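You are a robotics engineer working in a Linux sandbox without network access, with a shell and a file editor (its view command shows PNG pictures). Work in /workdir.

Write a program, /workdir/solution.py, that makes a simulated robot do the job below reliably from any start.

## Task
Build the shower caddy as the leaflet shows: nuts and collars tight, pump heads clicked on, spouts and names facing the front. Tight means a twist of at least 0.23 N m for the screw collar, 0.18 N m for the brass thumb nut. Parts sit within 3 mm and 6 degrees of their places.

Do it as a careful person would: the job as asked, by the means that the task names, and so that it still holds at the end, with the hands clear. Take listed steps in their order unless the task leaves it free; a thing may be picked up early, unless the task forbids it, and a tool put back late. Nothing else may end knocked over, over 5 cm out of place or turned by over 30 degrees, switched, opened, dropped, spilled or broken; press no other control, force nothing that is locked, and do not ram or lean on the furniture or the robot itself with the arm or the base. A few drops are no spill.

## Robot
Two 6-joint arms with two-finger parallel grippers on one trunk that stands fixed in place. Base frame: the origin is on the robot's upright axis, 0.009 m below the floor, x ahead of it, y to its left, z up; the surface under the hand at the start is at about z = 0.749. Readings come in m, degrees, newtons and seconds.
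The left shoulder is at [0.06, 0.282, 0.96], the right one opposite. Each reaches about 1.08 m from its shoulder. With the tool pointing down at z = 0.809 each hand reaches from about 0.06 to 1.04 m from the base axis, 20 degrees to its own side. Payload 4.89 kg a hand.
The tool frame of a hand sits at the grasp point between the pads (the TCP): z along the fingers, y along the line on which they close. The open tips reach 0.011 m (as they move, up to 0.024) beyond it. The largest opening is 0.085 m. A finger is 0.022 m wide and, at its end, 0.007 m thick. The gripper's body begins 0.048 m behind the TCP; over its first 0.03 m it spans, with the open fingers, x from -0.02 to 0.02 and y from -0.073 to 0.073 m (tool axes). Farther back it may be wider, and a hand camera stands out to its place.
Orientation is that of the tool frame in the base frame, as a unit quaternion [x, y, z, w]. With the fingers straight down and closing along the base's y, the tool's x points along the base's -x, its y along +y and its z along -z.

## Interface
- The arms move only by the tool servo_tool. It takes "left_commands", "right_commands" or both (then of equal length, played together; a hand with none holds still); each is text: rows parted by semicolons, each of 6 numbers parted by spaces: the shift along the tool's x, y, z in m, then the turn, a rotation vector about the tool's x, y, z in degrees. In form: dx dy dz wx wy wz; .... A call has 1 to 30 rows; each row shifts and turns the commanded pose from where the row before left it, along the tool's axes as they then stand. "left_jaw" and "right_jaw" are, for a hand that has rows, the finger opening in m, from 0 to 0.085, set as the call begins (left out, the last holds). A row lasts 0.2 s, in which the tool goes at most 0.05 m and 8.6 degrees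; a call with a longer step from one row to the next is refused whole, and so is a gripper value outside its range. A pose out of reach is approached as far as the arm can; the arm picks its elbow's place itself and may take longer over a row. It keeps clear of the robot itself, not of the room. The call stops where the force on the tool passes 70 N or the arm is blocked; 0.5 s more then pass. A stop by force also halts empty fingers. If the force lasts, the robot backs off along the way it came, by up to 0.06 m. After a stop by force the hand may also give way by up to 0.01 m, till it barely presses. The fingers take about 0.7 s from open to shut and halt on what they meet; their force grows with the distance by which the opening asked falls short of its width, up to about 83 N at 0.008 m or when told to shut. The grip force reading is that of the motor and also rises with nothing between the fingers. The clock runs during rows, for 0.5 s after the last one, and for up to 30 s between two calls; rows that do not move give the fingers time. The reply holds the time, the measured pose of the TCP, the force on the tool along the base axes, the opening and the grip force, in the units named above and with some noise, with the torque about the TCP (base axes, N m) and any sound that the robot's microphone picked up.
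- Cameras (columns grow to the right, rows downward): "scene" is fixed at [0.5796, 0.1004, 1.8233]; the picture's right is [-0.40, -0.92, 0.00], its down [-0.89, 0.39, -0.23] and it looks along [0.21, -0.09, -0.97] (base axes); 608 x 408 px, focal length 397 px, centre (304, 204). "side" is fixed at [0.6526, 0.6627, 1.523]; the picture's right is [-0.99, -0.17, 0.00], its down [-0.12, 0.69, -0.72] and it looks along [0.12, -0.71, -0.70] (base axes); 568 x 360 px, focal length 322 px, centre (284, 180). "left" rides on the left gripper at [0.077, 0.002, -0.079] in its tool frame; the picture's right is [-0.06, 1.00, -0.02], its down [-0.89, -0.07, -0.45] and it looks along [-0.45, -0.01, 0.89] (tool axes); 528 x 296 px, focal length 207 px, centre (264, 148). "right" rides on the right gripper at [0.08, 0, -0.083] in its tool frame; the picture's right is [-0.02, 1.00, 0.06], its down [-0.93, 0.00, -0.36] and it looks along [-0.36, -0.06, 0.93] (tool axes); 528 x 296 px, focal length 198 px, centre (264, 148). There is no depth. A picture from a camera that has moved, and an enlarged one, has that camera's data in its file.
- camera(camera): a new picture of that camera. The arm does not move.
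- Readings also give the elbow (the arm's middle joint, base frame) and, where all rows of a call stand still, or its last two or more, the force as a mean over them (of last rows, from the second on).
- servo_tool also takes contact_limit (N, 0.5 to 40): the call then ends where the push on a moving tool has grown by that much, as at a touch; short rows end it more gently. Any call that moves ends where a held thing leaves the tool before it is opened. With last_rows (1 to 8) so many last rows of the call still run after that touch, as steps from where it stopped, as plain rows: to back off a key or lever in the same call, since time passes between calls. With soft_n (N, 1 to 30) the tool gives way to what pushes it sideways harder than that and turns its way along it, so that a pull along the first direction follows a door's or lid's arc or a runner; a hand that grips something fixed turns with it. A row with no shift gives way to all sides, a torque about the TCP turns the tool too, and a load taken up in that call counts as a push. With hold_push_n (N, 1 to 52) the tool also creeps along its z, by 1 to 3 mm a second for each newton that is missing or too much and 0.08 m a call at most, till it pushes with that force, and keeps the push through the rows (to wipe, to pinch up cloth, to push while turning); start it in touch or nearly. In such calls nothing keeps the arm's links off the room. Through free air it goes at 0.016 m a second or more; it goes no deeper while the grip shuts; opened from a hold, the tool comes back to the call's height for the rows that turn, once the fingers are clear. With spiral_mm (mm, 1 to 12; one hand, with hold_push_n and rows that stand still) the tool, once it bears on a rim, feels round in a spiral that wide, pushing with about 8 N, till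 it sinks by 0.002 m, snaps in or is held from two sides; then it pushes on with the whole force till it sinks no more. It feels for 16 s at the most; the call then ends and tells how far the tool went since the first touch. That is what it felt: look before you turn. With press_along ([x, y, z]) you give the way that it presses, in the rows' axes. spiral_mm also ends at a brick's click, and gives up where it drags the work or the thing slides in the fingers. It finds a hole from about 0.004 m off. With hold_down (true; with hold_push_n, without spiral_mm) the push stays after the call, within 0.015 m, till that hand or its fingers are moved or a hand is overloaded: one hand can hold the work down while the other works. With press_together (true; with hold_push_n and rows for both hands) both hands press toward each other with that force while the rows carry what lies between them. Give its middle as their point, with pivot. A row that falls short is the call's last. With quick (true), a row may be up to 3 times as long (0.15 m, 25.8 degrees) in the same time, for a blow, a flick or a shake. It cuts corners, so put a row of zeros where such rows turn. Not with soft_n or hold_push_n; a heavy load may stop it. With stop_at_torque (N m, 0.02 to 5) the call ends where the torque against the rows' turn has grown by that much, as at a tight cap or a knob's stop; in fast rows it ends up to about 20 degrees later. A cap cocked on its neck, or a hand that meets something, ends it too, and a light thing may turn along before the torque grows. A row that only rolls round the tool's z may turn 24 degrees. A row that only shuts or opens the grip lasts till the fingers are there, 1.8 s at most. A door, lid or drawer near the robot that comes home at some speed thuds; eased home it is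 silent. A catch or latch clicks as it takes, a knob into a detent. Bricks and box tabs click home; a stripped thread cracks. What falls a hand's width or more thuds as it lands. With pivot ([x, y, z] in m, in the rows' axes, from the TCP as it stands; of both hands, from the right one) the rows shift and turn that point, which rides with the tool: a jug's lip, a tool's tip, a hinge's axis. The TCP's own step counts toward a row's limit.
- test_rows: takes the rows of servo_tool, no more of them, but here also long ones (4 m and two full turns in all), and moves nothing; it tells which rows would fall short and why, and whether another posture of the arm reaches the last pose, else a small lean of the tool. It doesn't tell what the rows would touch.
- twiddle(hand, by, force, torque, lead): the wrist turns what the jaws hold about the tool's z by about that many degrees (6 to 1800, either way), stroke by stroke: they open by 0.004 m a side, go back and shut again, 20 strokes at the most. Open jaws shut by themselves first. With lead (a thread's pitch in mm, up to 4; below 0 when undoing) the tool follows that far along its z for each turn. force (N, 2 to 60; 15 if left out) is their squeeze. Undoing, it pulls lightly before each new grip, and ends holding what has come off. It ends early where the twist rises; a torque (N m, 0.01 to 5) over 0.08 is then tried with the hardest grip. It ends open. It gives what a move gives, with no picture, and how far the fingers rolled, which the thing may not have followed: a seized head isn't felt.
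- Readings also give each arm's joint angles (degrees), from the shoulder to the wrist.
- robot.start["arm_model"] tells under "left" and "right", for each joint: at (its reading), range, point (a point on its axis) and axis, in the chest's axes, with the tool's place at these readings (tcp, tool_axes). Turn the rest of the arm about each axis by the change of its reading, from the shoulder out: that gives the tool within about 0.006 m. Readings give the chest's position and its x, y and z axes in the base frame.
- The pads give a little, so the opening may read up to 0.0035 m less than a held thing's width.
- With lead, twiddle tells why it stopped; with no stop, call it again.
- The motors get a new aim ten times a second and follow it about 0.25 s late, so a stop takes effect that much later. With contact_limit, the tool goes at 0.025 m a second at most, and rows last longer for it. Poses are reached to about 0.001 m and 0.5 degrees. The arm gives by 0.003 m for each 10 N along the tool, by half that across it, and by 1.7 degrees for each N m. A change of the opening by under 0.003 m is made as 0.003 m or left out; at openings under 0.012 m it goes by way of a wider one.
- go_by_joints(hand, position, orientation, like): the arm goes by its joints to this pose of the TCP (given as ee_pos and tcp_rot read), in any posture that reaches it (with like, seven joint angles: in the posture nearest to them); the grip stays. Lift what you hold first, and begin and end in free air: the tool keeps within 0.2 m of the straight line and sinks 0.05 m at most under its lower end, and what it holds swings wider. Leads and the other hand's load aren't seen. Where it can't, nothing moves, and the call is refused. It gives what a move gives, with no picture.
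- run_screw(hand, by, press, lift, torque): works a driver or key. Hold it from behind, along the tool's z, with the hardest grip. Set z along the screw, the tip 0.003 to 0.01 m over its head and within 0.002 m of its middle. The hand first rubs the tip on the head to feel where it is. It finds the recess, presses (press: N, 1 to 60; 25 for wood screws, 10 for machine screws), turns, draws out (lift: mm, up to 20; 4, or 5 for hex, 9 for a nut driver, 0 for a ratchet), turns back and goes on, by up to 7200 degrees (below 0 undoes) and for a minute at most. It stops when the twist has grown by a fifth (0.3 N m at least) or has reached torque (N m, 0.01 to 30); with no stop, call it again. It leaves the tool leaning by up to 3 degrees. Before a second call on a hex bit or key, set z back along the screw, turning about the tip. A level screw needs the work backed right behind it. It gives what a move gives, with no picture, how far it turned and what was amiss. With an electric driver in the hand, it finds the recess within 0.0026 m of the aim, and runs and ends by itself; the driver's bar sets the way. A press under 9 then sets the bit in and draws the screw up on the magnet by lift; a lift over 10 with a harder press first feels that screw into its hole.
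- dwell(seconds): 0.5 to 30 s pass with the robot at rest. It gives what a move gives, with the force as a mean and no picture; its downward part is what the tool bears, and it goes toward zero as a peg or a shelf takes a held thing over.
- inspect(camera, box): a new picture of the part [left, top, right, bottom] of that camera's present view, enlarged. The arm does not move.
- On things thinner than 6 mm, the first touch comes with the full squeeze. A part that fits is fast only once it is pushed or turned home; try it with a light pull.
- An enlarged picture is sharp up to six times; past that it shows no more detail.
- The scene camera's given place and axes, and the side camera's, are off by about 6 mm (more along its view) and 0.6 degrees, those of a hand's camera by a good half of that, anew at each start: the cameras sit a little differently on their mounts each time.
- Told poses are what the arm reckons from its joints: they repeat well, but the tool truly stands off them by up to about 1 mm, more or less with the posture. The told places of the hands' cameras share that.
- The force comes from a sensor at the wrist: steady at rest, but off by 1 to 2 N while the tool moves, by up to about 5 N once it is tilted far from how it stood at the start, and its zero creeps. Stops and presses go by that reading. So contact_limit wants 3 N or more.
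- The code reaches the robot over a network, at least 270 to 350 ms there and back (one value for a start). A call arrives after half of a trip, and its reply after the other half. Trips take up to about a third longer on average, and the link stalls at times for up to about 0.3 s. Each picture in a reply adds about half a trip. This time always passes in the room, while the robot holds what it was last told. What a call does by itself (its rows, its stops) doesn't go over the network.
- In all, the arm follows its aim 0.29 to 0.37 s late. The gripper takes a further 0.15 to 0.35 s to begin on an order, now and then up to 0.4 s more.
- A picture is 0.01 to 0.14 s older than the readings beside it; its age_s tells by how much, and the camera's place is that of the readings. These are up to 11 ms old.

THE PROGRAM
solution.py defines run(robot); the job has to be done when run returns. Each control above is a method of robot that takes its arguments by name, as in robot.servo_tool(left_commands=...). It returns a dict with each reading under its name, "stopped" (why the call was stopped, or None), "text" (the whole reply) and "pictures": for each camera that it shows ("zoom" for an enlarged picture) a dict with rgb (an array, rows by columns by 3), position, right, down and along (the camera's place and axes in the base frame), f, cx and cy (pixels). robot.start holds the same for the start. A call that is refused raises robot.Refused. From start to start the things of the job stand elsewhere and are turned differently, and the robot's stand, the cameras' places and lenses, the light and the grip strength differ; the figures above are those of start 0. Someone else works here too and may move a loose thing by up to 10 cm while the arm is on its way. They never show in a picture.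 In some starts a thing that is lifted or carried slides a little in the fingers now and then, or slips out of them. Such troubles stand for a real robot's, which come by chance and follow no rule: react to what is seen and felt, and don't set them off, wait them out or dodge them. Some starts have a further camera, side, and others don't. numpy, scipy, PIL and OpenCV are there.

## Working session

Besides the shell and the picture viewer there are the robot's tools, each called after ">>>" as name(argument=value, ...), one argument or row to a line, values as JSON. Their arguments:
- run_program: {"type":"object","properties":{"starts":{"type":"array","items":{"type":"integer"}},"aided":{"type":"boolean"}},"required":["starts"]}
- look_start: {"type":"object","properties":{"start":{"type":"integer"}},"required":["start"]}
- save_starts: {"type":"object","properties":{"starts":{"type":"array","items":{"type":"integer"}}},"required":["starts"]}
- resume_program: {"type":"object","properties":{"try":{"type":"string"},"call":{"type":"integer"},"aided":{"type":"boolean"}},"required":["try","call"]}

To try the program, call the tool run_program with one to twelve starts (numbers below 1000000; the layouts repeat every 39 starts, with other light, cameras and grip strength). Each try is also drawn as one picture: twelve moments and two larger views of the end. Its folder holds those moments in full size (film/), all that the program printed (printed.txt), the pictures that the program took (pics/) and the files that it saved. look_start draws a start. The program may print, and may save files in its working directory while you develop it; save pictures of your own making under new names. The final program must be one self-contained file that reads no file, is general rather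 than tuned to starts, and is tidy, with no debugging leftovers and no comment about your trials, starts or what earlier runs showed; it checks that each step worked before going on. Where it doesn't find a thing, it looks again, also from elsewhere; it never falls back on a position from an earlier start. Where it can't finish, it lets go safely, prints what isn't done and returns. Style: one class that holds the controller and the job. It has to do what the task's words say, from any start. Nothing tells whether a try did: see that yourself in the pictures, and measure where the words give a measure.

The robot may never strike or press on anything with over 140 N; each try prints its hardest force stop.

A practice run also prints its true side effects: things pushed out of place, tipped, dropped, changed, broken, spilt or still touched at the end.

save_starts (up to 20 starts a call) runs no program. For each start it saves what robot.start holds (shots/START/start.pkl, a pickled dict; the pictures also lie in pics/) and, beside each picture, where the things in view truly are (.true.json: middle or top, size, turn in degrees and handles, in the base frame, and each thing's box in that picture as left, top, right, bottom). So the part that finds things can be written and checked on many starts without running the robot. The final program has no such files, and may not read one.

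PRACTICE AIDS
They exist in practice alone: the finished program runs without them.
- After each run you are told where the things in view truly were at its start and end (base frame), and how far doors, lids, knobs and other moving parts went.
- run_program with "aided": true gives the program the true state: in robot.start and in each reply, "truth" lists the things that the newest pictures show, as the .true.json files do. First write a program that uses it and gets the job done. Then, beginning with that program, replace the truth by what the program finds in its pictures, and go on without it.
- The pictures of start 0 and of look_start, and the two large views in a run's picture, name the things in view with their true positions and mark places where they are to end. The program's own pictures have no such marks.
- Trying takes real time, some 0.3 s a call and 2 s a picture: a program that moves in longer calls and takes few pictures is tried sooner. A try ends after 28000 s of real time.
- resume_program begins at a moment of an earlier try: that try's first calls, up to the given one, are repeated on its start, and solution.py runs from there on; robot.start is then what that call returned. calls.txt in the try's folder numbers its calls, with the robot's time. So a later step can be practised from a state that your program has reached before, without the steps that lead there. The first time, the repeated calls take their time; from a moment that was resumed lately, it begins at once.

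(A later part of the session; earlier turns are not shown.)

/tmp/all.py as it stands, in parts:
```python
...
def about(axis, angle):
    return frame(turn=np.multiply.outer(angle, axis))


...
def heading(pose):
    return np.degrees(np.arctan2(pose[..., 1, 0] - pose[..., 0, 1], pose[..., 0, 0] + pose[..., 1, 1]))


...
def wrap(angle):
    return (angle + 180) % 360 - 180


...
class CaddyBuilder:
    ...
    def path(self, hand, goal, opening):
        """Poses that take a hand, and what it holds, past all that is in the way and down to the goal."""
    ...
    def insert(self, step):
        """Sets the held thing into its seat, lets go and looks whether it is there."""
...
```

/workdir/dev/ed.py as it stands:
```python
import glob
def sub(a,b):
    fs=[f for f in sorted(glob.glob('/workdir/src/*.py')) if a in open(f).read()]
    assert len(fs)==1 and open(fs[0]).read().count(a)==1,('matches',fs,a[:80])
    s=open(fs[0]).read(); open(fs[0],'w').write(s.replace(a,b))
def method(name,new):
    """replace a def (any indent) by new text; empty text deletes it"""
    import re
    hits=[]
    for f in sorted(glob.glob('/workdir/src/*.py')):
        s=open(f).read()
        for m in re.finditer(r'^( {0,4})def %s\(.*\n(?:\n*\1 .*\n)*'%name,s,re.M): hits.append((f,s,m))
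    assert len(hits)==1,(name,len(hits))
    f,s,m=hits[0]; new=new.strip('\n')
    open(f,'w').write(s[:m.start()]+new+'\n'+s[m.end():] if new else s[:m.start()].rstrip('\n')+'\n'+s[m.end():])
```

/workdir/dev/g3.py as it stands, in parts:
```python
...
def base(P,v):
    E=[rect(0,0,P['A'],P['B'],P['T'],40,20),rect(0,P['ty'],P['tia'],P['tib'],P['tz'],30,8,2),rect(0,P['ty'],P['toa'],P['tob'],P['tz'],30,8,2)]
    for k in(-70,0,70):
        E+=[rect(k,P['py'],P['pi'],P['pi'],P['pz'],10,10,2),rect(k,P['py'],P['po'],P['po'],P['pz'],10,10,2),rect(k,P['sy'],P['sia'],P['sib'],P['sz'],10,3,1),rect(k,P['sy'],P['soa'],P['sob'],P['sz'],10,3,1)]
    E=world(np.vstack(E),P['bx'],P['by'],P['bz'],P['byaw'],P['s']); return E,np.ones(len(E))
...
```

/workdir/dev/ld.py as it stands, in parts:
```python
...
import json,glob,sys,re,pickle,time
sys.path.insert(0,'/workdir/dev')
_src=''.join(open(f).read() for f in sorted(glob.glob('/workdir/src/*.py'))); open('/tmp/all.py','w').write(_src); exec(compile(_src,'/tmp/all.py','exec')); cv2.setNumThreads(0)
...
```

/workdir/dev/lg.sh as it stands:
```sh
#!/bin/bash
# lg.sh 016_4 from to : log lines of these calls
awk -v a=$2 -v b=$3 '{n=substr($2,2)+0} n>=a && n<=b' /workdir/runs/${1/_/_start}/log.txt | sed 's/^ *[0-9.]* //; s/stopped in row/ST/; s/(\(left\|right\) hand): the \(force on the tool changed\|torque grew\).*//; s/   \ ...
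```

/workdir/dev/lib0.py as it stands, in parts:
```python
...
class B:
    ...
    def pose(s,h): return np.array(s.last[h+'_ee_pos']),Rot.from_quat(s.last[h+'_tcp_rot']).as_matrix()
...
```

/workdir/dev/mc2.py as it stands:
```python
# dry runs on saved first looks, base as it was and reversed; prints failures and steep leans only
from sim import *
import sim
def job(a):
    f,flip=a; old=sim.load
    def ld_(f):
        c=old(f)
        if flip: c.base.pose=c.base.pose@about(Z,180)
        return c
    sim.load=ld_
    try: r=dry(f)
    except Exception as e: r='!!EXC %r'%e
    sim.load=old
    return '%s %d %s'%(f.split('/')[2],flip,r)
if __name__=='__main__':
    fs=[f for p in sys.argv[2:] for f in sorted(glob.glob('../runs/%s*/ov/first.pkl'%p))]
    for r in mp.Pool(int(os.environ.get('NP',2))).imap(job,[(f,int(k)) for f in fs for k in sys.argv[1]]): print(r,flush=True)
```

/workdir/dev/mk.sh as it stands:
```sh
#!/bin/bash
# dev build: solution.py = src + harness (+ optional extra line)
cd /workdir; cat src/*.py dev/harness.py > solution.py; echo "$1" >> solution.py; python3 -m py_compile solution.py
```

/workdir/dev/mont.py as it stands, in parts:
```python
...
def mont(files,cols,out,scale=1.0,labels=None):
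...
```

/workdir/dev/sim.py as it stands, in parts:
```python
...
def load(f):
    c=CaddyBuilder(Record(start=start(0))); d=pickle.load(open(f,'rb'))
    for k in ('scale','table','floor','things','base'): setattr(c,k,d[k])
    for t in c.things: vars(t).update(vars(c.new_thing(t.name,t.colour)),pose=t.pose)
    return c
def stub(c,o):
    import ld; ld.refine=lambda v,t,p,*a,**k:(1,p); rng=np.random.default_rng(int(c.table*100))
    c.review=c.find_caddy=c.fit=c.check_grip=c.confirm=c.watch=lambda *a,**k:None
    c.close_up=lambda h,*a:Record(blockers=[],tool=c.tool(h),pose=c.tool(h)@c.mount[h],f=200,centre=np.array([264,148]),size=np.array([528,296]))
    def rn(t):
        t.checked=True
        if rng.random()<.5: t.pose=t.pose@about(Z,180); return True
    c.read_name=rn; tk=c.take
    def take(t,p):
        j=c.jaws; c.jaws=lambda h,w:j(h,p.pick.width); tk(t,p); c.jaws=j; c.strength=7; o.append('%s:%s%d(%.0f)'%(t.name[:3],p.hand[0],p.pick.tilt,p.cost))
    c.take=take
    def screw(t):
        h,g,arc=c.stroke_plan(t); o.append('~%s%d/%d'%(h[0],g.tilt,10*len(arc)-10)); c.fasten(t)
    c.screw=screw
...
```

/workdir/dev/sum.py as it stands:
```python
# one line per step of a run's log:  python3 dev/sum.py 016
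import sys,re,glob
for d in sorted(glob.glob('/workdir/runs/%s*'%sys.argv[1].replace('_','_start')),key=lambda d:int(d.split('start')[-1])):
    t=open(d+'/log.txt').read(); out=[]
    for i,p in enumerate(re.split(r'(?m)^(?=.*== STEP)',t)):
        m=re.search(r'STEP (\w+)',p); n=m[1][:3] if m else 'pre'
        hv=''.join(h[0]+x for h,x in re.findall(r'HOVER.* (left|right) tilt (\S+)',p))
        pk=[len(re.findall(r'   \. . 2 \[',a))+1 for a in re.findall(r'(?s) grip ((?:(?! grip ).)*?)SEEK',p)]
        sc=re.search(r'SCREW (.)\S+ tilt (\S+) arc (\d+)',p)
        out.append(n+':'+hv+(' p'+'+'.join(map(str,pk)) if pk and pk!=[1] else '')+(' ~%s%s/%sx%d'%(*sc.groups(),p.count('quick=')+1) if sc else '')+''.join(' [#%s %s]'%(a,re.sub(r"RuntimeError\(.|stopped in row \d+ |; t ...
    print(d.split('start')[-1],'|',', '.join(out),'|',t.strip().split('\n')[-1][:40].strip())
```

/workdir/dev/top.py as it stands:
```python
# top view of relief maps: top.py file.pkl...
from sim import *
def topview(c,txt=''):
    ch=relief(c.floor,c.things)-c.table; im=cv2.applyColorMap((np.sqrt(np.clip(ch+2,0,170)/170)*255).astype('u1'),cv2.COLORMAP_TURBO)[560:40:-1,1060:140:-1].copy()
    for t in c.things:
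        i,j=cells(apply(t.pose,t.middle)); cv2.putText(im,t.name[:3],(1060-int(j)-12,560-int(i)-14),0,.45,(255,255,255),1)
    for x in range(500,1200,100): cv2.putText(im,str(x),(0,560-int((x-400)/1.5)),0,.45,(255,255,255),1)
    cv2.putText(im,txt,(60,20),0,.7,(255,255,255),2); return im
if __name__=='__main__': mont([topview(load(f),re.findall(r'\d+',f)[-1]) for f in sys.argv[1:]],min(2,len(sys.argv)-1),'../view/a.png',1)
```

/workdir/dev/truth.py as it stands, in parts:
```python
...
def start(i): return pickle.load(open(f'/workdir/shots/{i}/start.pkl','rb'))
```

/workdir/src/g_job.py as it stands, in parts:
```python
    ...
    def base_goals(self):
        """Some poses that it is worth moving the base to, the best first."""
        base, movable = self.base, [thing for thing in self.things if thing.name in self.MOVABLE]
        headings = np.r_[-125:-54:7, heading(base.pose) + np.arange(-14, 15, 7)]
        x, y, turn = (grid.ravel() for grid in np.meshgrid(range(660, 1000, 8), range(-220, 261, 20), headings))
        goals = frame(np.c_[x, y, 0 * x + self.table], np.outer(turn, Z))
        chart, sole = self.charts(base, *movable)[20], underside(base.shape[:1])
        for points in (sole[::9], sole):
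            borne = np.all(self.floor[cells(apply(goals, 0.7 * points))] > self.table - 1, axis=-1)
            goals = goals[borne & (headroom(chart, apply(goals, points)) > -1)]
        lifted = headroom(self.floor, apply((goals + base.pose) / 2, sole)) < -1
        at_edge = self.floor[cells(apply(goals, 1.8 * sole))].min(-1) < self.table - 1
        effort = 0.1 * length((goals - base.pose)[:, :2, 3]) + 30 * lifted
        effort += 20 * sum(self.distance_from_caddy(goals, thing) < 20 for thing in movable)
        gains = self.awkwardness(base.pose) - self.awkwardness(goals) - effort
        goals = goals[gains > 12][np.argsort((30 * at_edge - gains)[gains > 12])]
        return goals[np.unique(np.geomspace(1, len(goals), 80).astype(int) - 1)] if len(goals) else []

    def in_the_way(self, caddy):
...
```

```bash
cd /workdir/dev; sed -i 's/c.find_caddy=c.fit=c.check_grip=c.confirm=c.watch=/c.review=c.find_caddy=c.fit=c.check_grip=c.confirm=c.watch=/' sim.py; python3 - <<'E'
import re,collections
D=collections.defaultdict(set)
import glob
for f in glob.glob('/workdir/runs/0[2-5]*/log.txt'):
    n=int(re.findall(r'start(\d+)',f)[0])
    for l in open(f):
        if ' BASE ' in l:
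            if int(re.findall(r'#(\d+)',l)[0])<70: D[n%39].add(int(round(float(re.search(r' h(\S+)',l)[1])/90))*90)
            break
print({k:v for k,v in sorted(D.items())})
E
python3 - <<'E'
import os; os.chdir('/workdir/dev')
import sys; sys.path.insert(0,'.')
from top import *
ims=[]
for r in ['028_start48','035_start131','054_start218','054_start219']:
    c=load('../runs/%s/ov/first.pkl'%r); c.base.pose=c.base.pose@about(Z,180); ims.append(topview(c)[60:480,150:770].copy()); cv2.putText(ims[-1],r,(10,20),0,.7,(255,255,255),2)
mont(ims,2,'../view/a.png',.85)
E
```

```text
{0: {-90}, 1: {-90}, 2: {-90}, 3: {90}, 4: {-90}, 5: {-90}, 6: {-90}, 7: {-90}, 8: {-90}, 9: {-90}, 10: {-90}, 11: {-90}, 12: {90}, 13: {-90}, 14: {-90}, 15: {-90}, 16: {-90}, 17: {-90}, 18: {90}, 19: {-90}, 20: {-90}, 21: {90, -90}, 22: {-90}, 23: {-90}, 24: {-90}, 25: {-90}, 26: {-90}, 27: {-90}, 28: {-90}, 29: {90}, 30: {-90}, 31: {-90}, 32: {-90}, 33: {-90}, 34: {-90}, 35: {-90}, 36: {90}, 37: {-90}, 38: {-90}}
```

View /workdir/view/a.png

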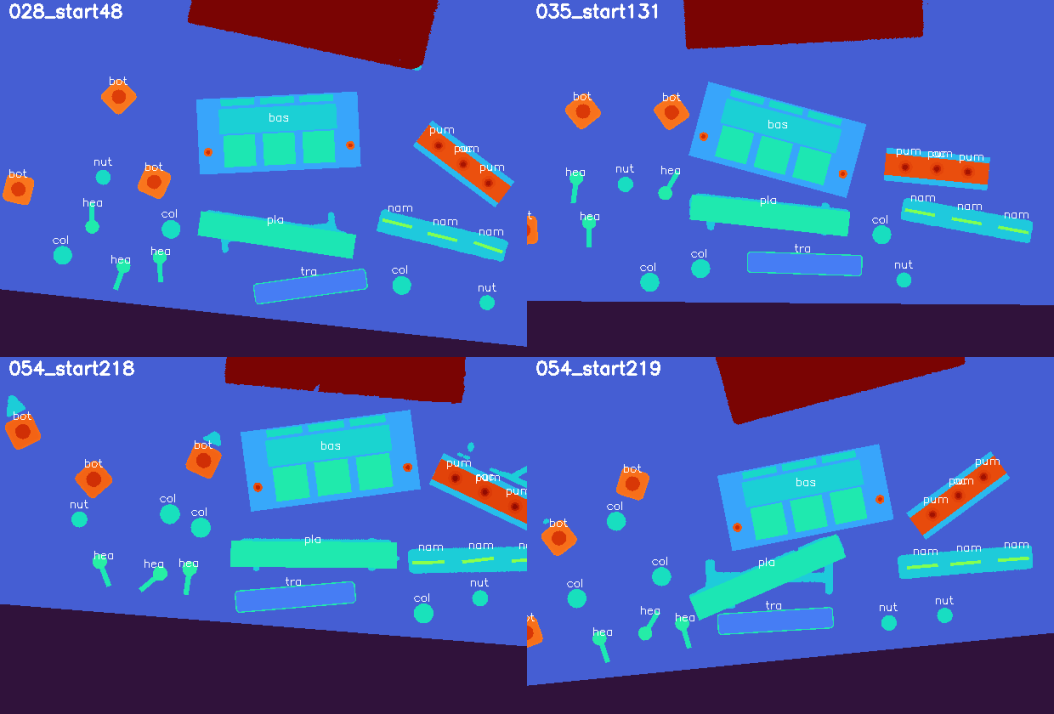

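```bash
cd /workdir/dev; cat > p50.py <<'E'
from ed import *
sub('''        return goals[np.unique(np.geomspace(1, len(goals), 80).astype(int) - 1)] if len(goals) else []
''','''        turned = abs(wrap(heading(goals) - heading(base.pose))) > 70
        return [goal for group in (goals[turned], goals[~turned]) if len(group)
                for goal in group[np.unique(np.geomspace(1, len(group), 80).astype(int) - 1)]]
''')
sub('''"""Some poses that it is worth moving the base to, the best first."""''','''"""Some poses that it is worth moving the base to: the best first, and those that turn it round before all."""''')
E
python3 p50.py; timeout 575 python3 mc2.py 1 028_start48 035_start131 054_start218 054_start219 038_start140 028_start25 028_start72 047_start201 047_start203 047_start205 | cut -c1-330
```

```text
028_start48 1 48 t613 cpu43 (916,-26,93) HAUL[-5, -5]^0(868,-40,86) bas:r0(18) (868,-40,-90) tra:r0(3) bot:l-20(11) bot:l-25(13) bot:r-35(18) pla:r30(21) nut:l-10(5) ~l-10/160 nut:r-5(3) ~r0/300 pum:r-25(14) pum:r-20(10) pum:r-15(8) col:l-15(12) ~l-30/150 col:r-15(12) ~r-25/140 col:r-10(9) ~r0/300 hea:l20(17) hea:r-15(10) hea:r-
035_start131 1 131 t456 cpu108 (904,24,75) HAUL[-10, 0]^0(900,20,82) (900,20,82) tra:r35(28) bot:l-20(11) bot:l-10(6) bot:l-5(4) pla:l40(46) nut:l-20(11) ~r0/300 nut:l-5(3) ~l0/300 pum:r-15(8) pum:r-20(12) pum:r-30(18) col:r-10(9) ~r0/300 col:l-10(11) ~l-15/150 col:l-10(9) ~l0/300 hea:l20(18) hea:l15(14) hea:l-10(5) !!no hand ca
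054_start218 1 218 t467 cpu74 (968,-118,98) HAUL[-20, -15]^0(924,-120,91) (924,-120,91) tra:r30(29) bot:l-50(31) bot:l-40(22) bot:l-25(14) pla:l45(53) nut:r0(1) ~r0/300 nut:l-15(9) ~l-20/130 pum:r-10(7) pum:r-15(8) pum:r-20(11) col:r-35(22) ~r0/300 col:r-20(16) ~r0/300 col:r-15(12) ~r-20/140 hea:r-35(34) hea:l30(34) hea:l20(27) 
054_start219 1 219 t448 cpu60 (903,-26,101) (903,-26,101) tra:l40(27) bot:l-30(21) bot:l-20(13) bot:l-10(5) pla:l-15(20) nut:r-5(4) ~r0/300 nut:l-15(8) ~l0/300 pum:r-15(8) pum:r-20(10) pum:r-20(12) col:l-30(19) ~r0/300 col:l-20(14) ~r-15/150 col:l-10(9) ~l0/300 hea:r-10(12) hea:l25(20) hea:l15(17) !!no hand can bring the name to
038_start140 1 140 t467 cpu70 (969,-118,98) HAUL[-20, -15]^0(924,-120,91) (924,-120,91) tra:r30(29) bot:l-50(31) bot:l-40(22) bot:l-25(13) pla:l45(53) nut:r0(0) ~r0/300 nut:l-15(9) ~l-20/130 pum:r-10(8) pum:r-15(8) pum:r-20(10) col:r-35(22) ~r0/300 col:r-25(17) ~r0/300 col:r-15(12) ~r-20/140 hea:r0(29) hea:l30(34) hea:l25(23) !!
028_start25 1 25 t674 cpu61 (957,161,88) col:l0(0) HAUL[-5, -30]^0(916,160,102) bas:l0(21) tra:r0(1) HAUL[-5, -35]^42(692,140,-83) (692,140,-83) tra:r0(1) bot:l0(0) bot:l0(1) bot:l-10(6) pla:r0(15) nut:l0(1) ~l0/300 nut:r0(0) ~l0/300 pum:r-15(8) pum:r-10(5) pum:r-5(3) col:l0(4) ~l0/300 col:l0(4) ~l0/300 col:r0(4) ~l0/300 hea:l0(
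028_start72 1 72 t643 cpu70 (952,-9,83) col:l0(0) HAUL[-15, -10]^43(716,180,90) bas:l0(5) (716,180,-90) tra:l0(3) bot:l-35(24) bot:l0(0) bot:l-10(5) pla:l0(3) nut:l-15(10) ~l0/300 nut:r0(0) ~r0/300 pum:r-30(16) pum:r-20(10) pum:r-10(5) col:l0(4) ~l0/300 col:l0(4) ~l0/300 col:l0(5) ~l0/300 hea:l0(0) hea:l0(1) hea:l-10(5) nam:r0(2
047_start201 1 201 t561 cpu64 (908,-37,90) col:l0(0) HAUL[-5, 0]^0(868,40,90) bas:l0(19) (868,40,-90) tra:l0(2) bot:l-10(6) bot:l-15(8) bot:l-25(13) pla:l-15(22) nut:l-5(3) ~l0/300 nut:r-10(5) ~r-15/160 pum:r-35(20) pum:r-30(15) pum:r-20(11) col:l-10(9) ~l-10/160 col:l-15(12) ~l-25/140 col:r-15(13) ~r-20/130 hea:l-10(6) hea:l-15
047_start203 1 203 t605 cpu27 (921,-157,55) tra:r0(2) bas:r-10(9) (804,-140,-90) tra:r0(2) bot:l-15(8) bot:l-50(33) bot:l-35(24) pla:r0(3) nut:l-10(5) ~r0/300 nut:r0(0) ~r0/300 pum:r-10(7) pum:r-5(4) pum:r-5(3) col:r-15(12) ~r0/300 col:l-25(17) ~r0/300 col:l-35(28) ~r0/300 hea:r-5(3) hea:r-20(21) hea:r-15(8) nam:r0(27) nam:r-15(
047_start205 1 205 t593 cpu26 (930,-199,90) col:r0(0) bas:r0(13) (820,-100,-90) tra:r0(3) bot:l-15(8) bot:l-20(13) bot:r-25(14) pla:r0(3) nut:r-10(5) ~l0/300 nut:r0(0) ~r0/300 pum:r-10(6) pum:r-5(3) pum:r0(1) col:l-15(12) ~r0/300 col:r-15(13) ~r0/300 col:r0(4) ~r0/300 hea:r-10(5) hea:r0(2) hea:r0(0) nam:r-20(14) nam:r0(5) nam:l-
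```

```bash
cd /workdir/dev; ./mk.sh
```

```text
(no output)
```

>>> run_program(
  starts=[234,235,236,237,238,267,270,272],
)

```text
start 234: the program ran to its end; ended at 1554 s after 708 calls; force stops 0; side effects: none; picture: runs/058_start234/film.png
truly, at the start (base frame, m): caddy base middle [0.898, -0.05, 0.816], turned -103.0 degrees; green caddy bottle middle [0.801, 0.374, 0.813], turned 141.0 degrees; dip tube pump middle [0.847, -0.282, 0.832], turned -121.0 degrees; green name plate middle [0.738, -0.358, 0.77], turned -71.0 degrees; orange caddy bottle middle [0.825, 0.216, 0.813], turned -49.0 degrees; dip tube pump middle [0.869, -0.334, 0.832], turned 146.0 degrees; orange name plate middle [0.765, -0.439, 0.77], turned -71.0 degrees; pink caddy bottle middle [0.96, 0.333, 0.813], turned -91.0 degrees; dip tube pump middle [0.891, -0.386, 0.832], turned 96.0 degrees; pink name plate middle [0.711, -0.277, 0.77], turned 109.0 degrees; lock plate middle [0.734, -0.087, 0.764], turned -81.0 degrees; white drip tray middle [0.635, -0.028, 0.758], turned -95.0 degrees; screw collar middle [0.727, 0.182, 0.757], turned -94.0 degrees; pump head middle [0.665, 0.134, 0.759], turned -39.0 degrees; screw collar middle [0.655, -0.388, 0.757], turned -75.0 degrees; pump head middle [0.659, 0.233, 0.759], turned -88.0 degrees
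truly, at the end (base frame, m): caddy base middle [0.873, -0.059, 0.816], turned -91.0 degrees; green caddy bottle middle [0.903, 0.013, 0.82], turned 88.0 degrees; dip tube pump middle [0.903, 0.012, 0.848], turned -61.0 degrees; green name plate middle [0.814, 0.015, 0.771], turned -92.0 degrees; orange caddy bottle middle [0.901, -0.06, 0.82], turned -1.0 degrees; dip tube pump middle [0.901, -0.06, 0.848], turned 127.0 degrees; orange name plate middle [0.812, -0.057, 0.771], turned -92.0 degrees; pink caddy bottle middle [0.9, -0.132, 0.82], turned -91.0 degrees; dip tube pump middle [0.9, -0.132, 0.848], turned 147.0 degrees; pink name plate middle [0.81, -0.129, 0.771], turned -92.0 degrees; lock plate middle [0.901, -0.06, 0.861], turned 88.0 degrees; white drip tray middle [0.847, -0.058, 0.766], turned -91.0 degrees; screw collar middle [0.901, -0.06, 0.882], turned -132.0 degrees; pump head middle [0.884, -0.131, 0.92], turned -92.0 degrees; screw collar middle [0.9, -0.132, 0.882], turned -92.0 degrees; pump head middle [0.884, -0.059, 0.92], turned -92.0 degrees
Mishap: the collar was not gripped: it is not between the fingers
Mishap: the head sits askew
The caddy is built.

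start 235: the program ran to its end; ended at 1649 s after 792 calls; force stops 0; side effects: none; picture: runs/058_start235/film.png
truly, at the start (base frame, m): caddy base middle [0.853, -0.026, 0.796], turned -79.0 degrees; green caddy bottle middle [0.888, 0.196, 0.793], turned -168.0 degrees; dip tube pump middle [0.841, -0.292, 0.811], turned 19.0 degrees; green name plate middle [0.699, -0.241, 0.751], turned -109.0 degrees; orange caddy bottle middle [0.973, 0.316, 0.793], turned 60.0 degrees; dip tube pump middle [0.801, -0.329, 0.811], turned 1.0 degrees; orange name plate middle [0.644, -0.397, 0.751], turned -109.0 degrees; pink caddy bottle middle [0.845, 0.292, 0.793], turned -79.0 degrees; dip tube pump middle [0.76, -0.367, 0.811], turned 175.0 degrees; pink name plate middle [0.667, -0.331, 0.751], turned 72.0 degrees; lock plate middle [0.723, 0.028, 0.746], turned -86.0 degrees; white drip tray middle [0.635, 0.064, 0.741], turned -89.0 degrees; screw collar middle [0.781, 0.249, 0.739], turned -102.0 degrees; pump head middle [0.651, 0.234, 0.741], turned -82.0 degrees; screw collar middle [0.752, 0.318, 0.739], turned -107.0 degrees; pump head middle [0.686, 0.343, 0.741], turned -140.0 degrees
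truly, at the end (base frame, m): caddy base middle [0.854, -0.027, 0.796], turned -79.0 degrees; green caddy bottle middle [0.868, 0.047, 0.8], turned -169.0 degrees; dip tube pump middle [0.868, 0.047, 0.827], turned 2.0 degrees; green name plate middle [0.783, 0.03, 0.752], turned -79.0 degrees; orange caddy bottle middle [0.881, -0.021, 0.8], turned 101.0 degrees; dip tube pump middle [0.88, -0.021, 0.827], turned 9.0 degrees; orange name plate middle [0.797, -0.038, 0.752], turned -79.0 degrees; pink caddy bottle middle [0.895, -0.089, 0.8], turned -79.0 degrees; dip tube pump middle [0.896, -0.089, 0.827], turned -165.0 degrees; pink name plate middle [0.811, -0.106, 0.752], turned -79.0 degrees; lock plate middle [0.881, -0.021, 0.84], turned 101.0 degrees; white drip tray middle [0.829, -0.032, 0.747], turned -79.0 degrees; screw collar middle [0.895, -0.089, 0.859], turned 89.0 degrees; pump head middle [0.865, -0.024, 0.896], turned -79.0 degrees; screw collar middle [0.881, -0.021, 0.859], turned 58.0 degrees; pump head middle [0.852, 0.044, 0.896], turned -78.0 degrees
Mishap: the collar is not where it should be
Mishap: the head has slipped out of the fingers
Mishap: the head was not gripped: it is not between the fingers
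The caddy is built.

start 236: the program ran to its end; ended at 1704 s after 871 calls; force stops 0; side effects: none; picture: runs/058_start236/film.png
truly, at the start (base frame, m): caddy base middle [0.846, 0.013, 0.796], turned -81.0 degrees; green caddy bottle middle [0.954, 0.302, 0.792], turned -160.0 degrees; dip tube pump middle [0.908, -0.254, 0.81], turned -39.0 degrees; green name plate middle [0.775, -0.343, 0.752], turned 81.0 degrees; orange caddy bottle middle [0.846, 0.362, 0.792], turned 102.0 degrees; dip tube pump middle [0.939, -0.296, 0.81], turned -123.0 degrees; orange name plate middle [0.787, -0.264, 0.752], turned 81.0 degrees; pink caddy bottle middle [0.876, 0.251, 0.792], turned 3.0 degrees; dip tube pump middle [0.971, -0.339, 0.81], turned -9.0 degrees; pink name plate middle [0.799, -0.185, 0.752], turned 82.0 degrees; lock plate middle [0.653, 0.053, 0.748], turned -102.0 degrees; white drip tray middle [0.728, 0.034, 0.742], turned 90.0 degrees; screw collar middle [0.66, 0.31, 0.74], turned 59.0 degrees; pump head middle [0.682, 0.222, 0.743], turned -71.0 degrees; screw collar middle [0.814, 0.239, 0.74], turned -64.0 degrees; pump head middle [0.747, 0.212, 0.743], turned 91.0 degrees
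truly, at the end (base frame, m): caddy base middle [0.846, 0.013, 0.796], turned -81.0 degrees; green caddy bottle middle [0.861, 0.084, 0.799], turned -172.0 degrees; dip tube pump middle [0.862, 0.085, 0.825], turned -12.0 degrees; green name plate middle [0.779, 0.071, 0.753], turned -81.0 degrees; orange caddy bottle middle [0.872, 0.018, 0.799], turned 98.0 degrees; dip tube pump middle [0.872, 0.017, 0.825], turned -107.0 degrees; orange name plate middle [0.79, 0.004, 0.753], turned -80.0 degrees; pink caddy bottle middle [0.883, -0.048, 0.799], turned 9.0 degrees; dip tube pump middle [0.884, -0.048, 0.825], turned -4.0 degrees; pink name plate middle [0.801, -0.062, 0.753], turned -80.0 degrees; lock plate middle [0.873, 0.017, 0.838], turned -81.0 degrees; white drip tray middle [0.822, 0.01, 0.749], turned 99.0 degrees; screw collar middle [0.861, 0.084, 0.857], turned 57.0 degrees; pump head middle [0.857, 0.015, 0.893], turned -80.0 degrees; screw collar middle [0.883, -0.048, 0.857], turned -94.0 degrees; pump head middle [0.868, -0.051, 0.892], turned -81.0 degrees
Mishap: the tray is not where it should be
Mishap: the tray has slipped out of the fingers
Mishap: the pump has slipped out of the fingers
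Mishap: the name has slipped out of the fingers
The caddy is built.

start 237: the program ran to its end; ended at 1455 s after 667 calls; force stops 0; side effects: none; picture: runs/058_start237/film.png
truly, at the start (base frame, m): caddy base middle [0.865, -0.19, 0.798], turned 59.0 degrees; green caddy bottle middle [1.026, 0.258, 0.795], turned -77.0 degrees; dip tube pump middle [0.912, -0.452, 0.812], turned -105.0 degrees; green name plate middle [0.769, -0.393, 0.756], turned 89.0 degrees; orange caddy bottle middle [0.795, 0.33, 0.795], turned 45.0 degrees; dip tube pump middle [0.877, -0.488, 0.812], turned -77.0 degrees; orange name plate middle [0.768, -0.548, 0.756], turned 89.0 degrees; pink caddy bottle middle [0.951, 0.257, 0.795], turned 44.0 degrees; dip tube pump middle [0.841, -0.525, 0.812], turned -6.0 degrees; pink name plate middle [0.769, -0.471, 0.756], turned 89.0 degrees; lock plate middle [0.668, -0.193, 0.753], turned -85.0 degrees; white drip tray middle [0.77, -0.129, 0.746], turned -110.0 degrees; screw collar middle [0.85, 0.136, 0.745], turned -87.0 degrees; pump head middle [0.707, -0.475, 0.747], turned -100.0 degrees; screw collar middle [0.78, 0.163, 0.745], turned -67.0 degrees; pump head middle [0.812, 0.251, 0.747], turned -148.0 degrees
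truly, at the end (base frame, m): caddy base middle [0.796, -0.085, 0.798], turned -90.0 degrees; green caddy bottle middle [0.822, -0.019, 0.802], turned -90.0 degrees; dip tube pump middle [0.822, -0.019, 0.827], turned -74.0 degrees; green name plate middle [0.742, -0.02, 0.757], turned -90.0 degrees; orange caddy bottle middle [0.822, -0.085, 0.802], turned 1.0 degrees; dip tube pump middle [0.822, -0.085, 0.827], turned -53.0 degrees; orange name plate middle [0.742, -0.084, 0.757], turned -90.0 degrees; pink caddy bottle middle [0.822, -0.15, 0.802], turned 90.0 degrees; dip tube pump middle [0.822, -0.15, 0.827], turned 23.0 degrees; pink name plate middle [0.742, -0.149, 0.757], turned -90.0 degrees; lock plate middle [0.822, -0.086, 0.839], turned -90.0 degrees; white drip tray middle [0.773, -0.085, 0.753], turned -90.0 degrees; screw collar middle [0.822, -0.085, 0.857], turned 26.0 degrees; pump head middle [0.807, -0.15, 0.892], turned -90.0 degrees; screw collar middle [0.822, -0.019, 0.857], turned 14.0 degrees; pump head middle [0.807, -0.019, 0.892], turned -91.0 degrees
The caddy is built.

start 238: the program ran to its end; ended at 1284 s after 590 calls; force stops 0; side effects: none; picture: runs/058_start238/film.png
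truly, at the start (base frame, m): caddy base middle [0.884, -0.085, 0.801], turned -91.0 degrees; green caddy bottle middle [0.817, 0.265, 0.797], turned -89.0 degrees; dip tube pump middle [0.896, -0.313, 0.816], turned -27.0 degrees; green name plate middle [0.75, -0.43, 0.755], turned 107.0 degrees; orange caddy bottle middle [0.844, 0.151, 0.797], turned -13.0 degrees; dip tube pump middle [0.916, -0.364, 0.816], turned -4.0 degrees; orange name plate middle [0.775, -0.51, 0.755], turned 107.0 degrees; pink caddy bottle middle [0.96, 0.194, 0.797], turned -159.0 degrees; dip tube pump middle [0.936, -0.416, 0.816], turned 136.0 degrees; pink name plate middle [0.726, -0.351, 0.755], turned 107.0 degrees; lock plate middle [0.725, -0.108, 0.751], turned -81.0 degrees; white drip tray middle [0.622, -0.078, 0.744], turned -87.0 degrees; screw collar middle [0.636, 0.196, 0.743], turned 37.0 degrees; pump head middle [0.701, 0.192, 0.745], turned -52.0 degrees; screw collar middle [0.63, 0.121, 0.743], turned -109.0 degrees; pump head middle [0.759, 0.151, 0.745], turned 87.0 degrees
truly, at the end (base frame, m): caddy base middle [0.858, -0.06, 0.801], turned -85.0 degrees; green caddy bottle middle [0.88, 0.012, 0.804], turned -86.0 degrees; dip tube pump middle [0.88, 0.013, 0.832], turned -41.0 degrees; green name plate middle [0.794, 0.005, 0.756], turned -85.0 degrees; orange caddy bottle middle [0.887, -0.058, 0.804], turned 5.0 degrees; dip tube pump middle [0.886, -0.058, 0.832], turned 57.0 degrees; orange name plate middle [0.8, -0.066, 0.756], turned -84.0 degrees; pink caddy bottle middle [0.893, -0.128, 0.804], turned -176.0 degrees; dip tube pump middle [0.893, -0.128, 0.832], turned 140.0 degrees; pink name plate middle [0.807, -0.135, 0.756], turned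 -85.0 degrees; lock plate middle [0.887, -0.057, 0.845], turned -85.0 degrees; white drip tray middle [0.834, -0.062, 0.751], turned -85.0 degrees; screw collar middle [0.88, 0.012, 0.864], turned 177.0 degrees; pump head middle [0.87, -0.059, 0.902], turned -85.0 degrees; screw collar middle [0.887, -0.058, 0.864], turned 73.0 degrees; pump head middle [0.877, -0.13, 0.902], turned -84.0 degrees
The caddy is built.

start 267: the program ran to its end; ended at 1349 s after 700 calls; force stops 0; side effects: none; picture: runs/058_start267/film.png
truly, at the start (base frame, m): caddy base middle [0.952, -0.009, 0.795], turned -97.0 degrees; green caddy bottle middle [1.053, 0.269, 0.792], turned -64.0 degrees; dip tube pump middle [0.908, -0.232, 0.81], turned -132.0 degrees; green name plate middle [0.83, -0.296, 0.753], turned 100.0 degrees; orange caddy bottle middle [0.704, 0.432, 0.792], turned 135.0 degrees; dip tube pump middle [0.918, -0.283, 0.81], turned 129.0 degrees; orange name plate middle [0.84, -0.356, 0.753], turned -81.0 degrees; pink caddy bottle middle [0.96, 0.291, 0.792], turned 86.0 degrees; dip tube pump middle [0.928, -0.334, 0.81], turned -66.0 degrees; pink name plate middle [0.815, -0.202, 0.753], turned -81.0 degrees; lock plate middle [0.831, 0.013, 0.749], turned -87.0 degrees; white drip tray middle [0.741, -0.067, 0.743], turned -79.0 degrees; screw collar middle [0.731, 0.172, 0.741], turned -42.0 degrees; pump head middle [0.864, 0.395, 0.743], turned -164.0 degrees; screw collar middle [0.86, 0.293, 0.741], turned -98.0 degrees; pump head middle [0.928, 0.187, 0.743], turned -98.0 degrees
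truly, at the end (base frame, m): caddy base middle [0.722, 0.179, 0.795], turned -89.0 degrees; green caddy bottle middle [0.748, 0.245, 0.799], turned -89.0 degrees; dip tube pump middle [0.748, 0.245, 0.825], turned -71.0 degrees; green name plate middle [0.667, 0.244, 0.754], turned -89.0 degrees; orange caddy bottle middle [0.748, 0.179, 0.799], turned 90.0 degrees; dip tube pump middle [0.748, 0.179, 0.825], turned 166.0 degrees; orange name plate middle [0.667, 0.178, 0.754], turned -89.0 degrees; pink caddy bottle middle [0.75, 0.113, 0.799], turned 91.0 degrees; dip tube pump middle [0.75, 0.112, 0.825], turned -24.0 degrees; pink name plate middle [0.668, 0.112, 0.754], turned -89.0 degrees; lock plate middle [0.749, 0.18, 0.837], turned -89.0 degrees; white drip tray middle [0.699, 0.178, 0.749], turned -89.0 degrees; screw collar middle [0.748, 0.245, 0.855], turned -174.0 degrees; pump head middle [0.733, 0.179, 0.89], turned -89.0 degrees; screw collar middle [0.748, 0.179, 0.855], turned 171.0 degrees; pump head middle [0.735, 0.112, 0.89], turned -89.0 degrees
Mishap: the nut has slipped out of the fingers
The caddy is built.

start 270: the program ran to its end; ended at 1475 s after 629 calls; force stops 0; side effects: none; picture: runs/058_start270/film.png
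truly, at the start (base frame, m): caddy base middle [0.885, -0.004, 0.8], turned 92.0 degrees; green caddy bottle middle [0.979, 0.178, 0.796], turned 42.0 degrees; dip tube pump middle [0.797, -0.224, 0.814], turned -32.0 degrees; green name plate middle [0.701, -0.275, 0.756], turned -109.0 degrees; orange caddy bottle middle [0.895, 0.321, 0.796], turned -21.0 degrees; dip tube pump middle [0.805, -0.276, 0.814], turned -50.0 degrees; orange name plate middle [0.728, -0.194, 0.756], turned 71.0 degrees; pink caddy bottle middle [0.789, 0.51, 0.796], turned 13.0 degrees; dip tube pump middle [0.813, -0.328, 0.814], turned 27.0 degrees; pink name plate middle [0.675, -0.351, 0.756], turned -110.0 degrees; lock plate middle [0.722, -0.011, 0.753], turned 68.0 degrees; white drip tray middle [0.636, 0.098, 0.746], turned -91.0 degrees; screw collar middle [0.673, 0.225, 0.744], turned -134.0 degrees; pump head middle [0.764, 0.193, 0.746], turned -85.0 degrees; screw collar middle [0.887, 0.213, 0.744], turned -95.0 degrees; pump head middle [0.648, 0.346, 0.746], turned -121.0 degrees
truly, at the end (base frame, m): caddy base middle [0.858, 0.022, 0.8], turned -104.0 degrees; green caddy bottle middle [0.901, 0.08, 0.803], turned 75.0 degrees; green name plate middle [0.82, 0.101, 0.757], turned -104.0 degrees; orange caddy bottle middle [0.884, 0.015, 0.803], turned -14.0 degrees; orange name plate middle [0.804, 0.036, 0.757], turned -104.0 degrees; pink caddy bottle middle [0.868, -0.05, 0.803], turned -16.0 degrees; pink name plate middle [0.787, -0.03, 0.757], turned -104.0 degrees; lock plate middle [0.883, 0.015, 0.842], turned -104.0 degrees; white drip tray middle [0.835, 0.028, 0.752], turned -104.0 degrees; screw collar middle [0.884, 0.015, 0.861], turned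 164.0 degrees; pump head middle [0.853, -0.046, 0.896], turned -104.0 degrees; screw collar middle [0.868, -0.05, 0.861], turned 175.0 degrees; pump head middle [0.869, 0.019, 0.896], turned -104.0 degrees; screw collar middle [0.901, 0.08, 0.861], turned 149.0 degrees; pump head middle [0.886, 0.085, 0.896], turned -105.0 degrees; brass thumb nut middle [0.914, 0.133, 0.852], turned 24.0 degrees
The caddy is built.

start 272: the program ran to its end; ended at 2283 s after 991 calls; force stops 0; side effects: none; picture: runs/058_start272/film.png
truly, at the start (base frame, m): caddy base middle [0.894, -0.134, 0.809], turned -97.0 degrees; green caddy bottle middle [0.876, 0.145, 0.805], turned -137.0 degrees; dip tube pump middle [0.87, -0.344, 0.825], turned 57.0 degrees; green name plate middle [0.76, -0.533, 0.761], turned 96.0 degrees; orange caddy bottle middle [0.675, 0.35, 0.805], turned 60.0 degrees; dip tube pump middle [0.861, -0.402, 0.825], turned 97.0 degrees; orange name plate middle [0.751, -0.445, 0.761], turned 96.0 degrees; pink caddy bottle middle [0.846, 0.297, 0.805], turned 147.0 degrees; dip tube pump middle [0.854, -0.461, 0.825], turned -65.0 degrees; pink name plate middle [0.742, -0.356, 0.761], turned 96.0 degrees; lock plate middle [0.759, -0.115, 0.755], turned -106.0 degrees; white drip tray middle [0.673, -0.121, 0.749], turned -96.0 degrees; screw collar middle [0.758, 0.126, 0.747], turned 153.0 degrees; pump head middle [0.63, 0.121, 0.75], turned -95.0 degrees; screw collar middle [0.785, 0.175, 0.747], turned -94.0 degrees; pump head middle [0.688, 0.227, 0.75], turned -87.0 degrees
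truly, at the end (base frame, m): caddy base middle [0.891, -0.135, 0.809], turned -98.0 degrees; green caddy bottle middle [0.931, -0.065, 0.813], turned 171.0 degrees; dip tube pump middle [0.931, -0.064, 0.842], turned 72.0 degrees; green name plate middle [0.839, -0.052, 0.762], turned -98.0 degrees; orange caddy bottle middle [0.921, -0.139, 0.813], turned -9.0 degrees; dip tube pump middle [0.921, -0.139, 0.842], turned 143.0 degrees; orange name plate middle [0.829, -0.126, 0.762], turned -98.0 degrees; pink caddy bottle middle [0.91, -0.214, 0.813], turned 81.0 degrees; dip tube pump middle [0.91, -0.213, 0.842], turned -44.0 degrees; pink name plate middle [0.818, -0.2, 0.762], turned -98.0 degrees; lock plate middle [0.92, -0.14, 0.856], turned 82.0 degrees; white drip tray middle [0.865, -0.132, 0.757], turned -98.0 degrees; screw collar middle [0.91, -0.214, 0.877], turned 172.0 degrees; pump head middle [0.894, -0.21, 0.917], turned -99.0 degrees; screw collar middle [0.921, -0.139, 0.877], turned -71.0 degrees; pump head middle [0.904, -0.136, 0.917], turned -99.0 degrees
Mishap: the bottle does not go in
Mishap: the nut does not get tight
Mishap: the nut does not get tight
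Mishap: the head is not where it should be
The caddy is built.
```

```bash
cd /workdir/dev; python3 sum.py 058 | grep -E "^(234|272)"; ./lg.sh 058_272 88 260 150 | grep -v "^#[0-9]* [lr] [0-9]" | grep -v "feel True" | head -30; grep -E "TIGHT|SCREW|FOLLOW|!!!" ../runs/058_start272/log.txt | cut -c1-150 | head -32
```

```text
234 | pre:, tra:r0, bot:l-20, bot:l-30, bot:l-45, pla:r35, nut:l-15 ~l-20/140x18, nut:r-5 p5 ~r0/300x8, pum:r-30, pum:r-20, pum:r-15, col:l-20 [#339 the collar was not gripped: it is not between the fingers], col:l-20 ~l-30/130x7, col:r-15 ~r-25/140x6, col:r-10 ~r0/300x3, hea:l-20 [#533 the head sits askew], hea:r-20, hea:r-10, nam:r-15, nam:r-15, nam:r5r-15 p1+1 | 1553.5 #708 END real 2403 cpu 111
272 | pre:, tra:r0, bot:r-30, bot:r-30, bot:r-50 p11+11+11 [#194 the bottle does not go in], bot:r-50, pla:r30, nut:r-25 ~l-45/120x34 [#369 the nut does not get tight], nut: ~l-45/120x34 [#480 the nut does not get tight], nut: ~r-35/110x1, nut:r0 ~r0/300x9, pum:r-25, pum:r-20, pum:r-10, col:r-30 ~r-25/120x6, col:r-15 ~r-15/150x5, col:r-5 ~r0/300x3, hea:r-35, hea:r-15, hea:r-10 [#814 the head is not where it should be], hea:r-10, nam:r5r-15 p1+1, nam:r0r-15 p1+1, nam:r10r-15 p1+1 | 2283.1 #991 END real 3454 cpu 142
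#88 fit bottle orange 0.78 [923.2 -137.4 748.4] h-97.2 t0.1 moved [-0.3 -0.1 1.5] [0.1 -0. 0.3] [86, 88]
#88 == STEP bottle pink [70. 28. 6.] real 243 cpu 36
#88 HOVER bottle pink [845.5 296.9 740.2] h58.9 t0.0 right tilt -50 closing 90 180 at [0. 0. 120.9] cost 35
#92 fit bottle pink 0.76 [845.3 297.3 740.6] h57.2 t0.0 moved [-0.2 0.4 0.3] [-0. -0. -1.7] [92, 90]
#94 feel False [0.5 -0.5 0.2]
#97 grip bottle 0.67 foot [0.4 0.5 -0.7] [0.5 0.1 0.6]
#97 fit base light 0.67 [894.1 -134. 740.3] h-97.4 t0.1 moved [0.3 -0.5 -0.1] [0. 0. 0.2] [97]
#128 SEEK False [-0.5 -0.5 15.3] [0.1 0.1 -1.8]
#130 grip bottle 0.66 foot [-0.1 -0.1 0. ] [0. -0.2 0. ]
#130 fit base light 0.67 [894.3 -133.8 740.3] h-97.4 t0.1 moved [0.2 0.2 -0.1] [0. 0. 0.1] [130]
#161 SEEK False [0.4 -1.1 15.7] [0.2 0.1 -1.3]
#163 grip bottle 0.67 foot [-0.2 -0.1 0.1] [-0. -0.2 -0. ]
#163 fit base light 0.67 [894.4 -133.9 740.2] h-97.3 t0.1 moved [0.1 -0.1 -0. ] [0. 0. 0.] [163]
#194 SEEK False [1. -1.6 16.1] [-0.5 0.3 -2. ]
#194 !!! insert RuntimeError('the bottle does not go in')
#196 grip bottle 0.72 foot [-0.2 0. 0.3] [-0. -0.3 -0. ]
#234 FOLLOW [-0.9 -0.1 -0.1] [-0.1 -0. -0.1]
#234 LOOK s=1.0698 z=740.6 missing []
#234 == STEP bottle pink [70. 28. 6.] real 580 cpu 50
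#234 HOVER bottle pink [846.4 297.6 740.6] h-32.9 t0.4 right tilt -50 closing 180 180 at [0. 0. 120.9] cost 35
#239 fit bottle pink 0.78 [849.1 302. 740.6] h-32.4 t0.4 moved [2.7 4.4 -0. ] [-0. 0. 0.5] [239, 237]
#241 feel False [0.1 -0.5 0.4]
#244 grip bottle 0.73 foot [0. -0. -0.] [-0.2 -0.1 -0.1]
#244 fit base light 0.60 [893.9 -133.1 740.2] h-97.6 t0.1 moved [0.4 0.9 -0. ] [0. 0. -0.2] [244]
#246 SEEK True [0.5 -1.1 1.9] [-0.4 -0.4 0. ]
#251 fit bottle pink 0.74 [912.8 -211.6 748.2] h-97.9 t0.2 moved [-0.9 -0.3 1.8] [0. 0. -0.3] [249, 251]
#251 == STEP plate None [0. 28. 106.] real 629 cpu 51
#251 HOVER plate light [757.9 -115.4 752.8] h73.8 t0.1 right tilt 30 closing 90 90 at [0. 0. 3.7] cost 19
#255 fit plate light 0.92 [758.3 -115.2 751.6] h73.8 t0.1 moved [0.4 0.3 -1.2] [0. -0. -0.] [255, 253]
#257 feel False [0.3 -0.2 0.1]
 331.4 #194 !!! insert RuntimeError('the bottle does not go in')
 373.2 #234 FOLLOW [-0.9 -0.1 -0.1] [-0.1 -0.  -0.1]
 495.9 #289 SCREW left tilt -45 arc 120
 838.1 #369 FOLLOW [-0.  -2.2  0. ] [-0.  -0.  -0.2]
 838.1 #369 !!! screw RuntimeError('the nut does not get tight')
 864.1 #401 FOLLOW [ 0.1 -0.2  0. ] [-0.  -0.   0.2]
 864.1 #401 SCREW left tilt -45 arc 120
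1218.5 #480 FOLLOW [-1.  -0.1  0. ] [ 0.  -0.  -0.7]
1218.5 #480 !!! screw RuntimeError('the nut does not get tight')
1244.3 #512 FOLLOW [-0.   0.2  0. ] [-0.   0.   0.1]
1244.3 #512 SCREW right tilt -35 arc 110
1274.6 #523 TIGHT True grip 25 0.13 0.4 0.46
1284.0 #530 FOLLOW [-0.3 -0.4 -0. ] [ 0. -0. -0.]
1318.5 #549 SCREW right tilt 0 arc 300
1421.6 #577 TIGHT True grip 24 0.03 0.27 0.33 0.36
1431.5 #584 FOLLOW [-0.5  0.1  0. ] [ 0.  -0.  -0.1]
1576.9 #656 SCREW right tilt -25 arc 120
1648.3 #677 TIGHT True grip 25 0.12 0.54 0.54
1654.7 #682 FOLLOW [0.1 0.  0. ] [-0.  0. -0.]
1689.8 #700 SCREW right tilt -15 arc 150
1756.9 #719 TIGHT True grip 25 0.09 0.4 0.53
1763.0 #724 FOLLOW [0.  0.1 0. ] [ 0.  0. -0.]
1798.0 #742 SCREW right tilt 0 arc 300
1842.7 #758 TIGHT True grip 24 0.0 0.02 0.2 0.28 0.41 0.49
1850.2 #763 FOLLOW [-0.2 -0.   0. ] [-0.  0.  0.]
1939.3 #814 !!! fit RuntimeError('the head is not where it should be')
1968.7 #848 FOLLOW [ 1.1 -0.3  0. ] [ 0.  -0.  -0.1]
```

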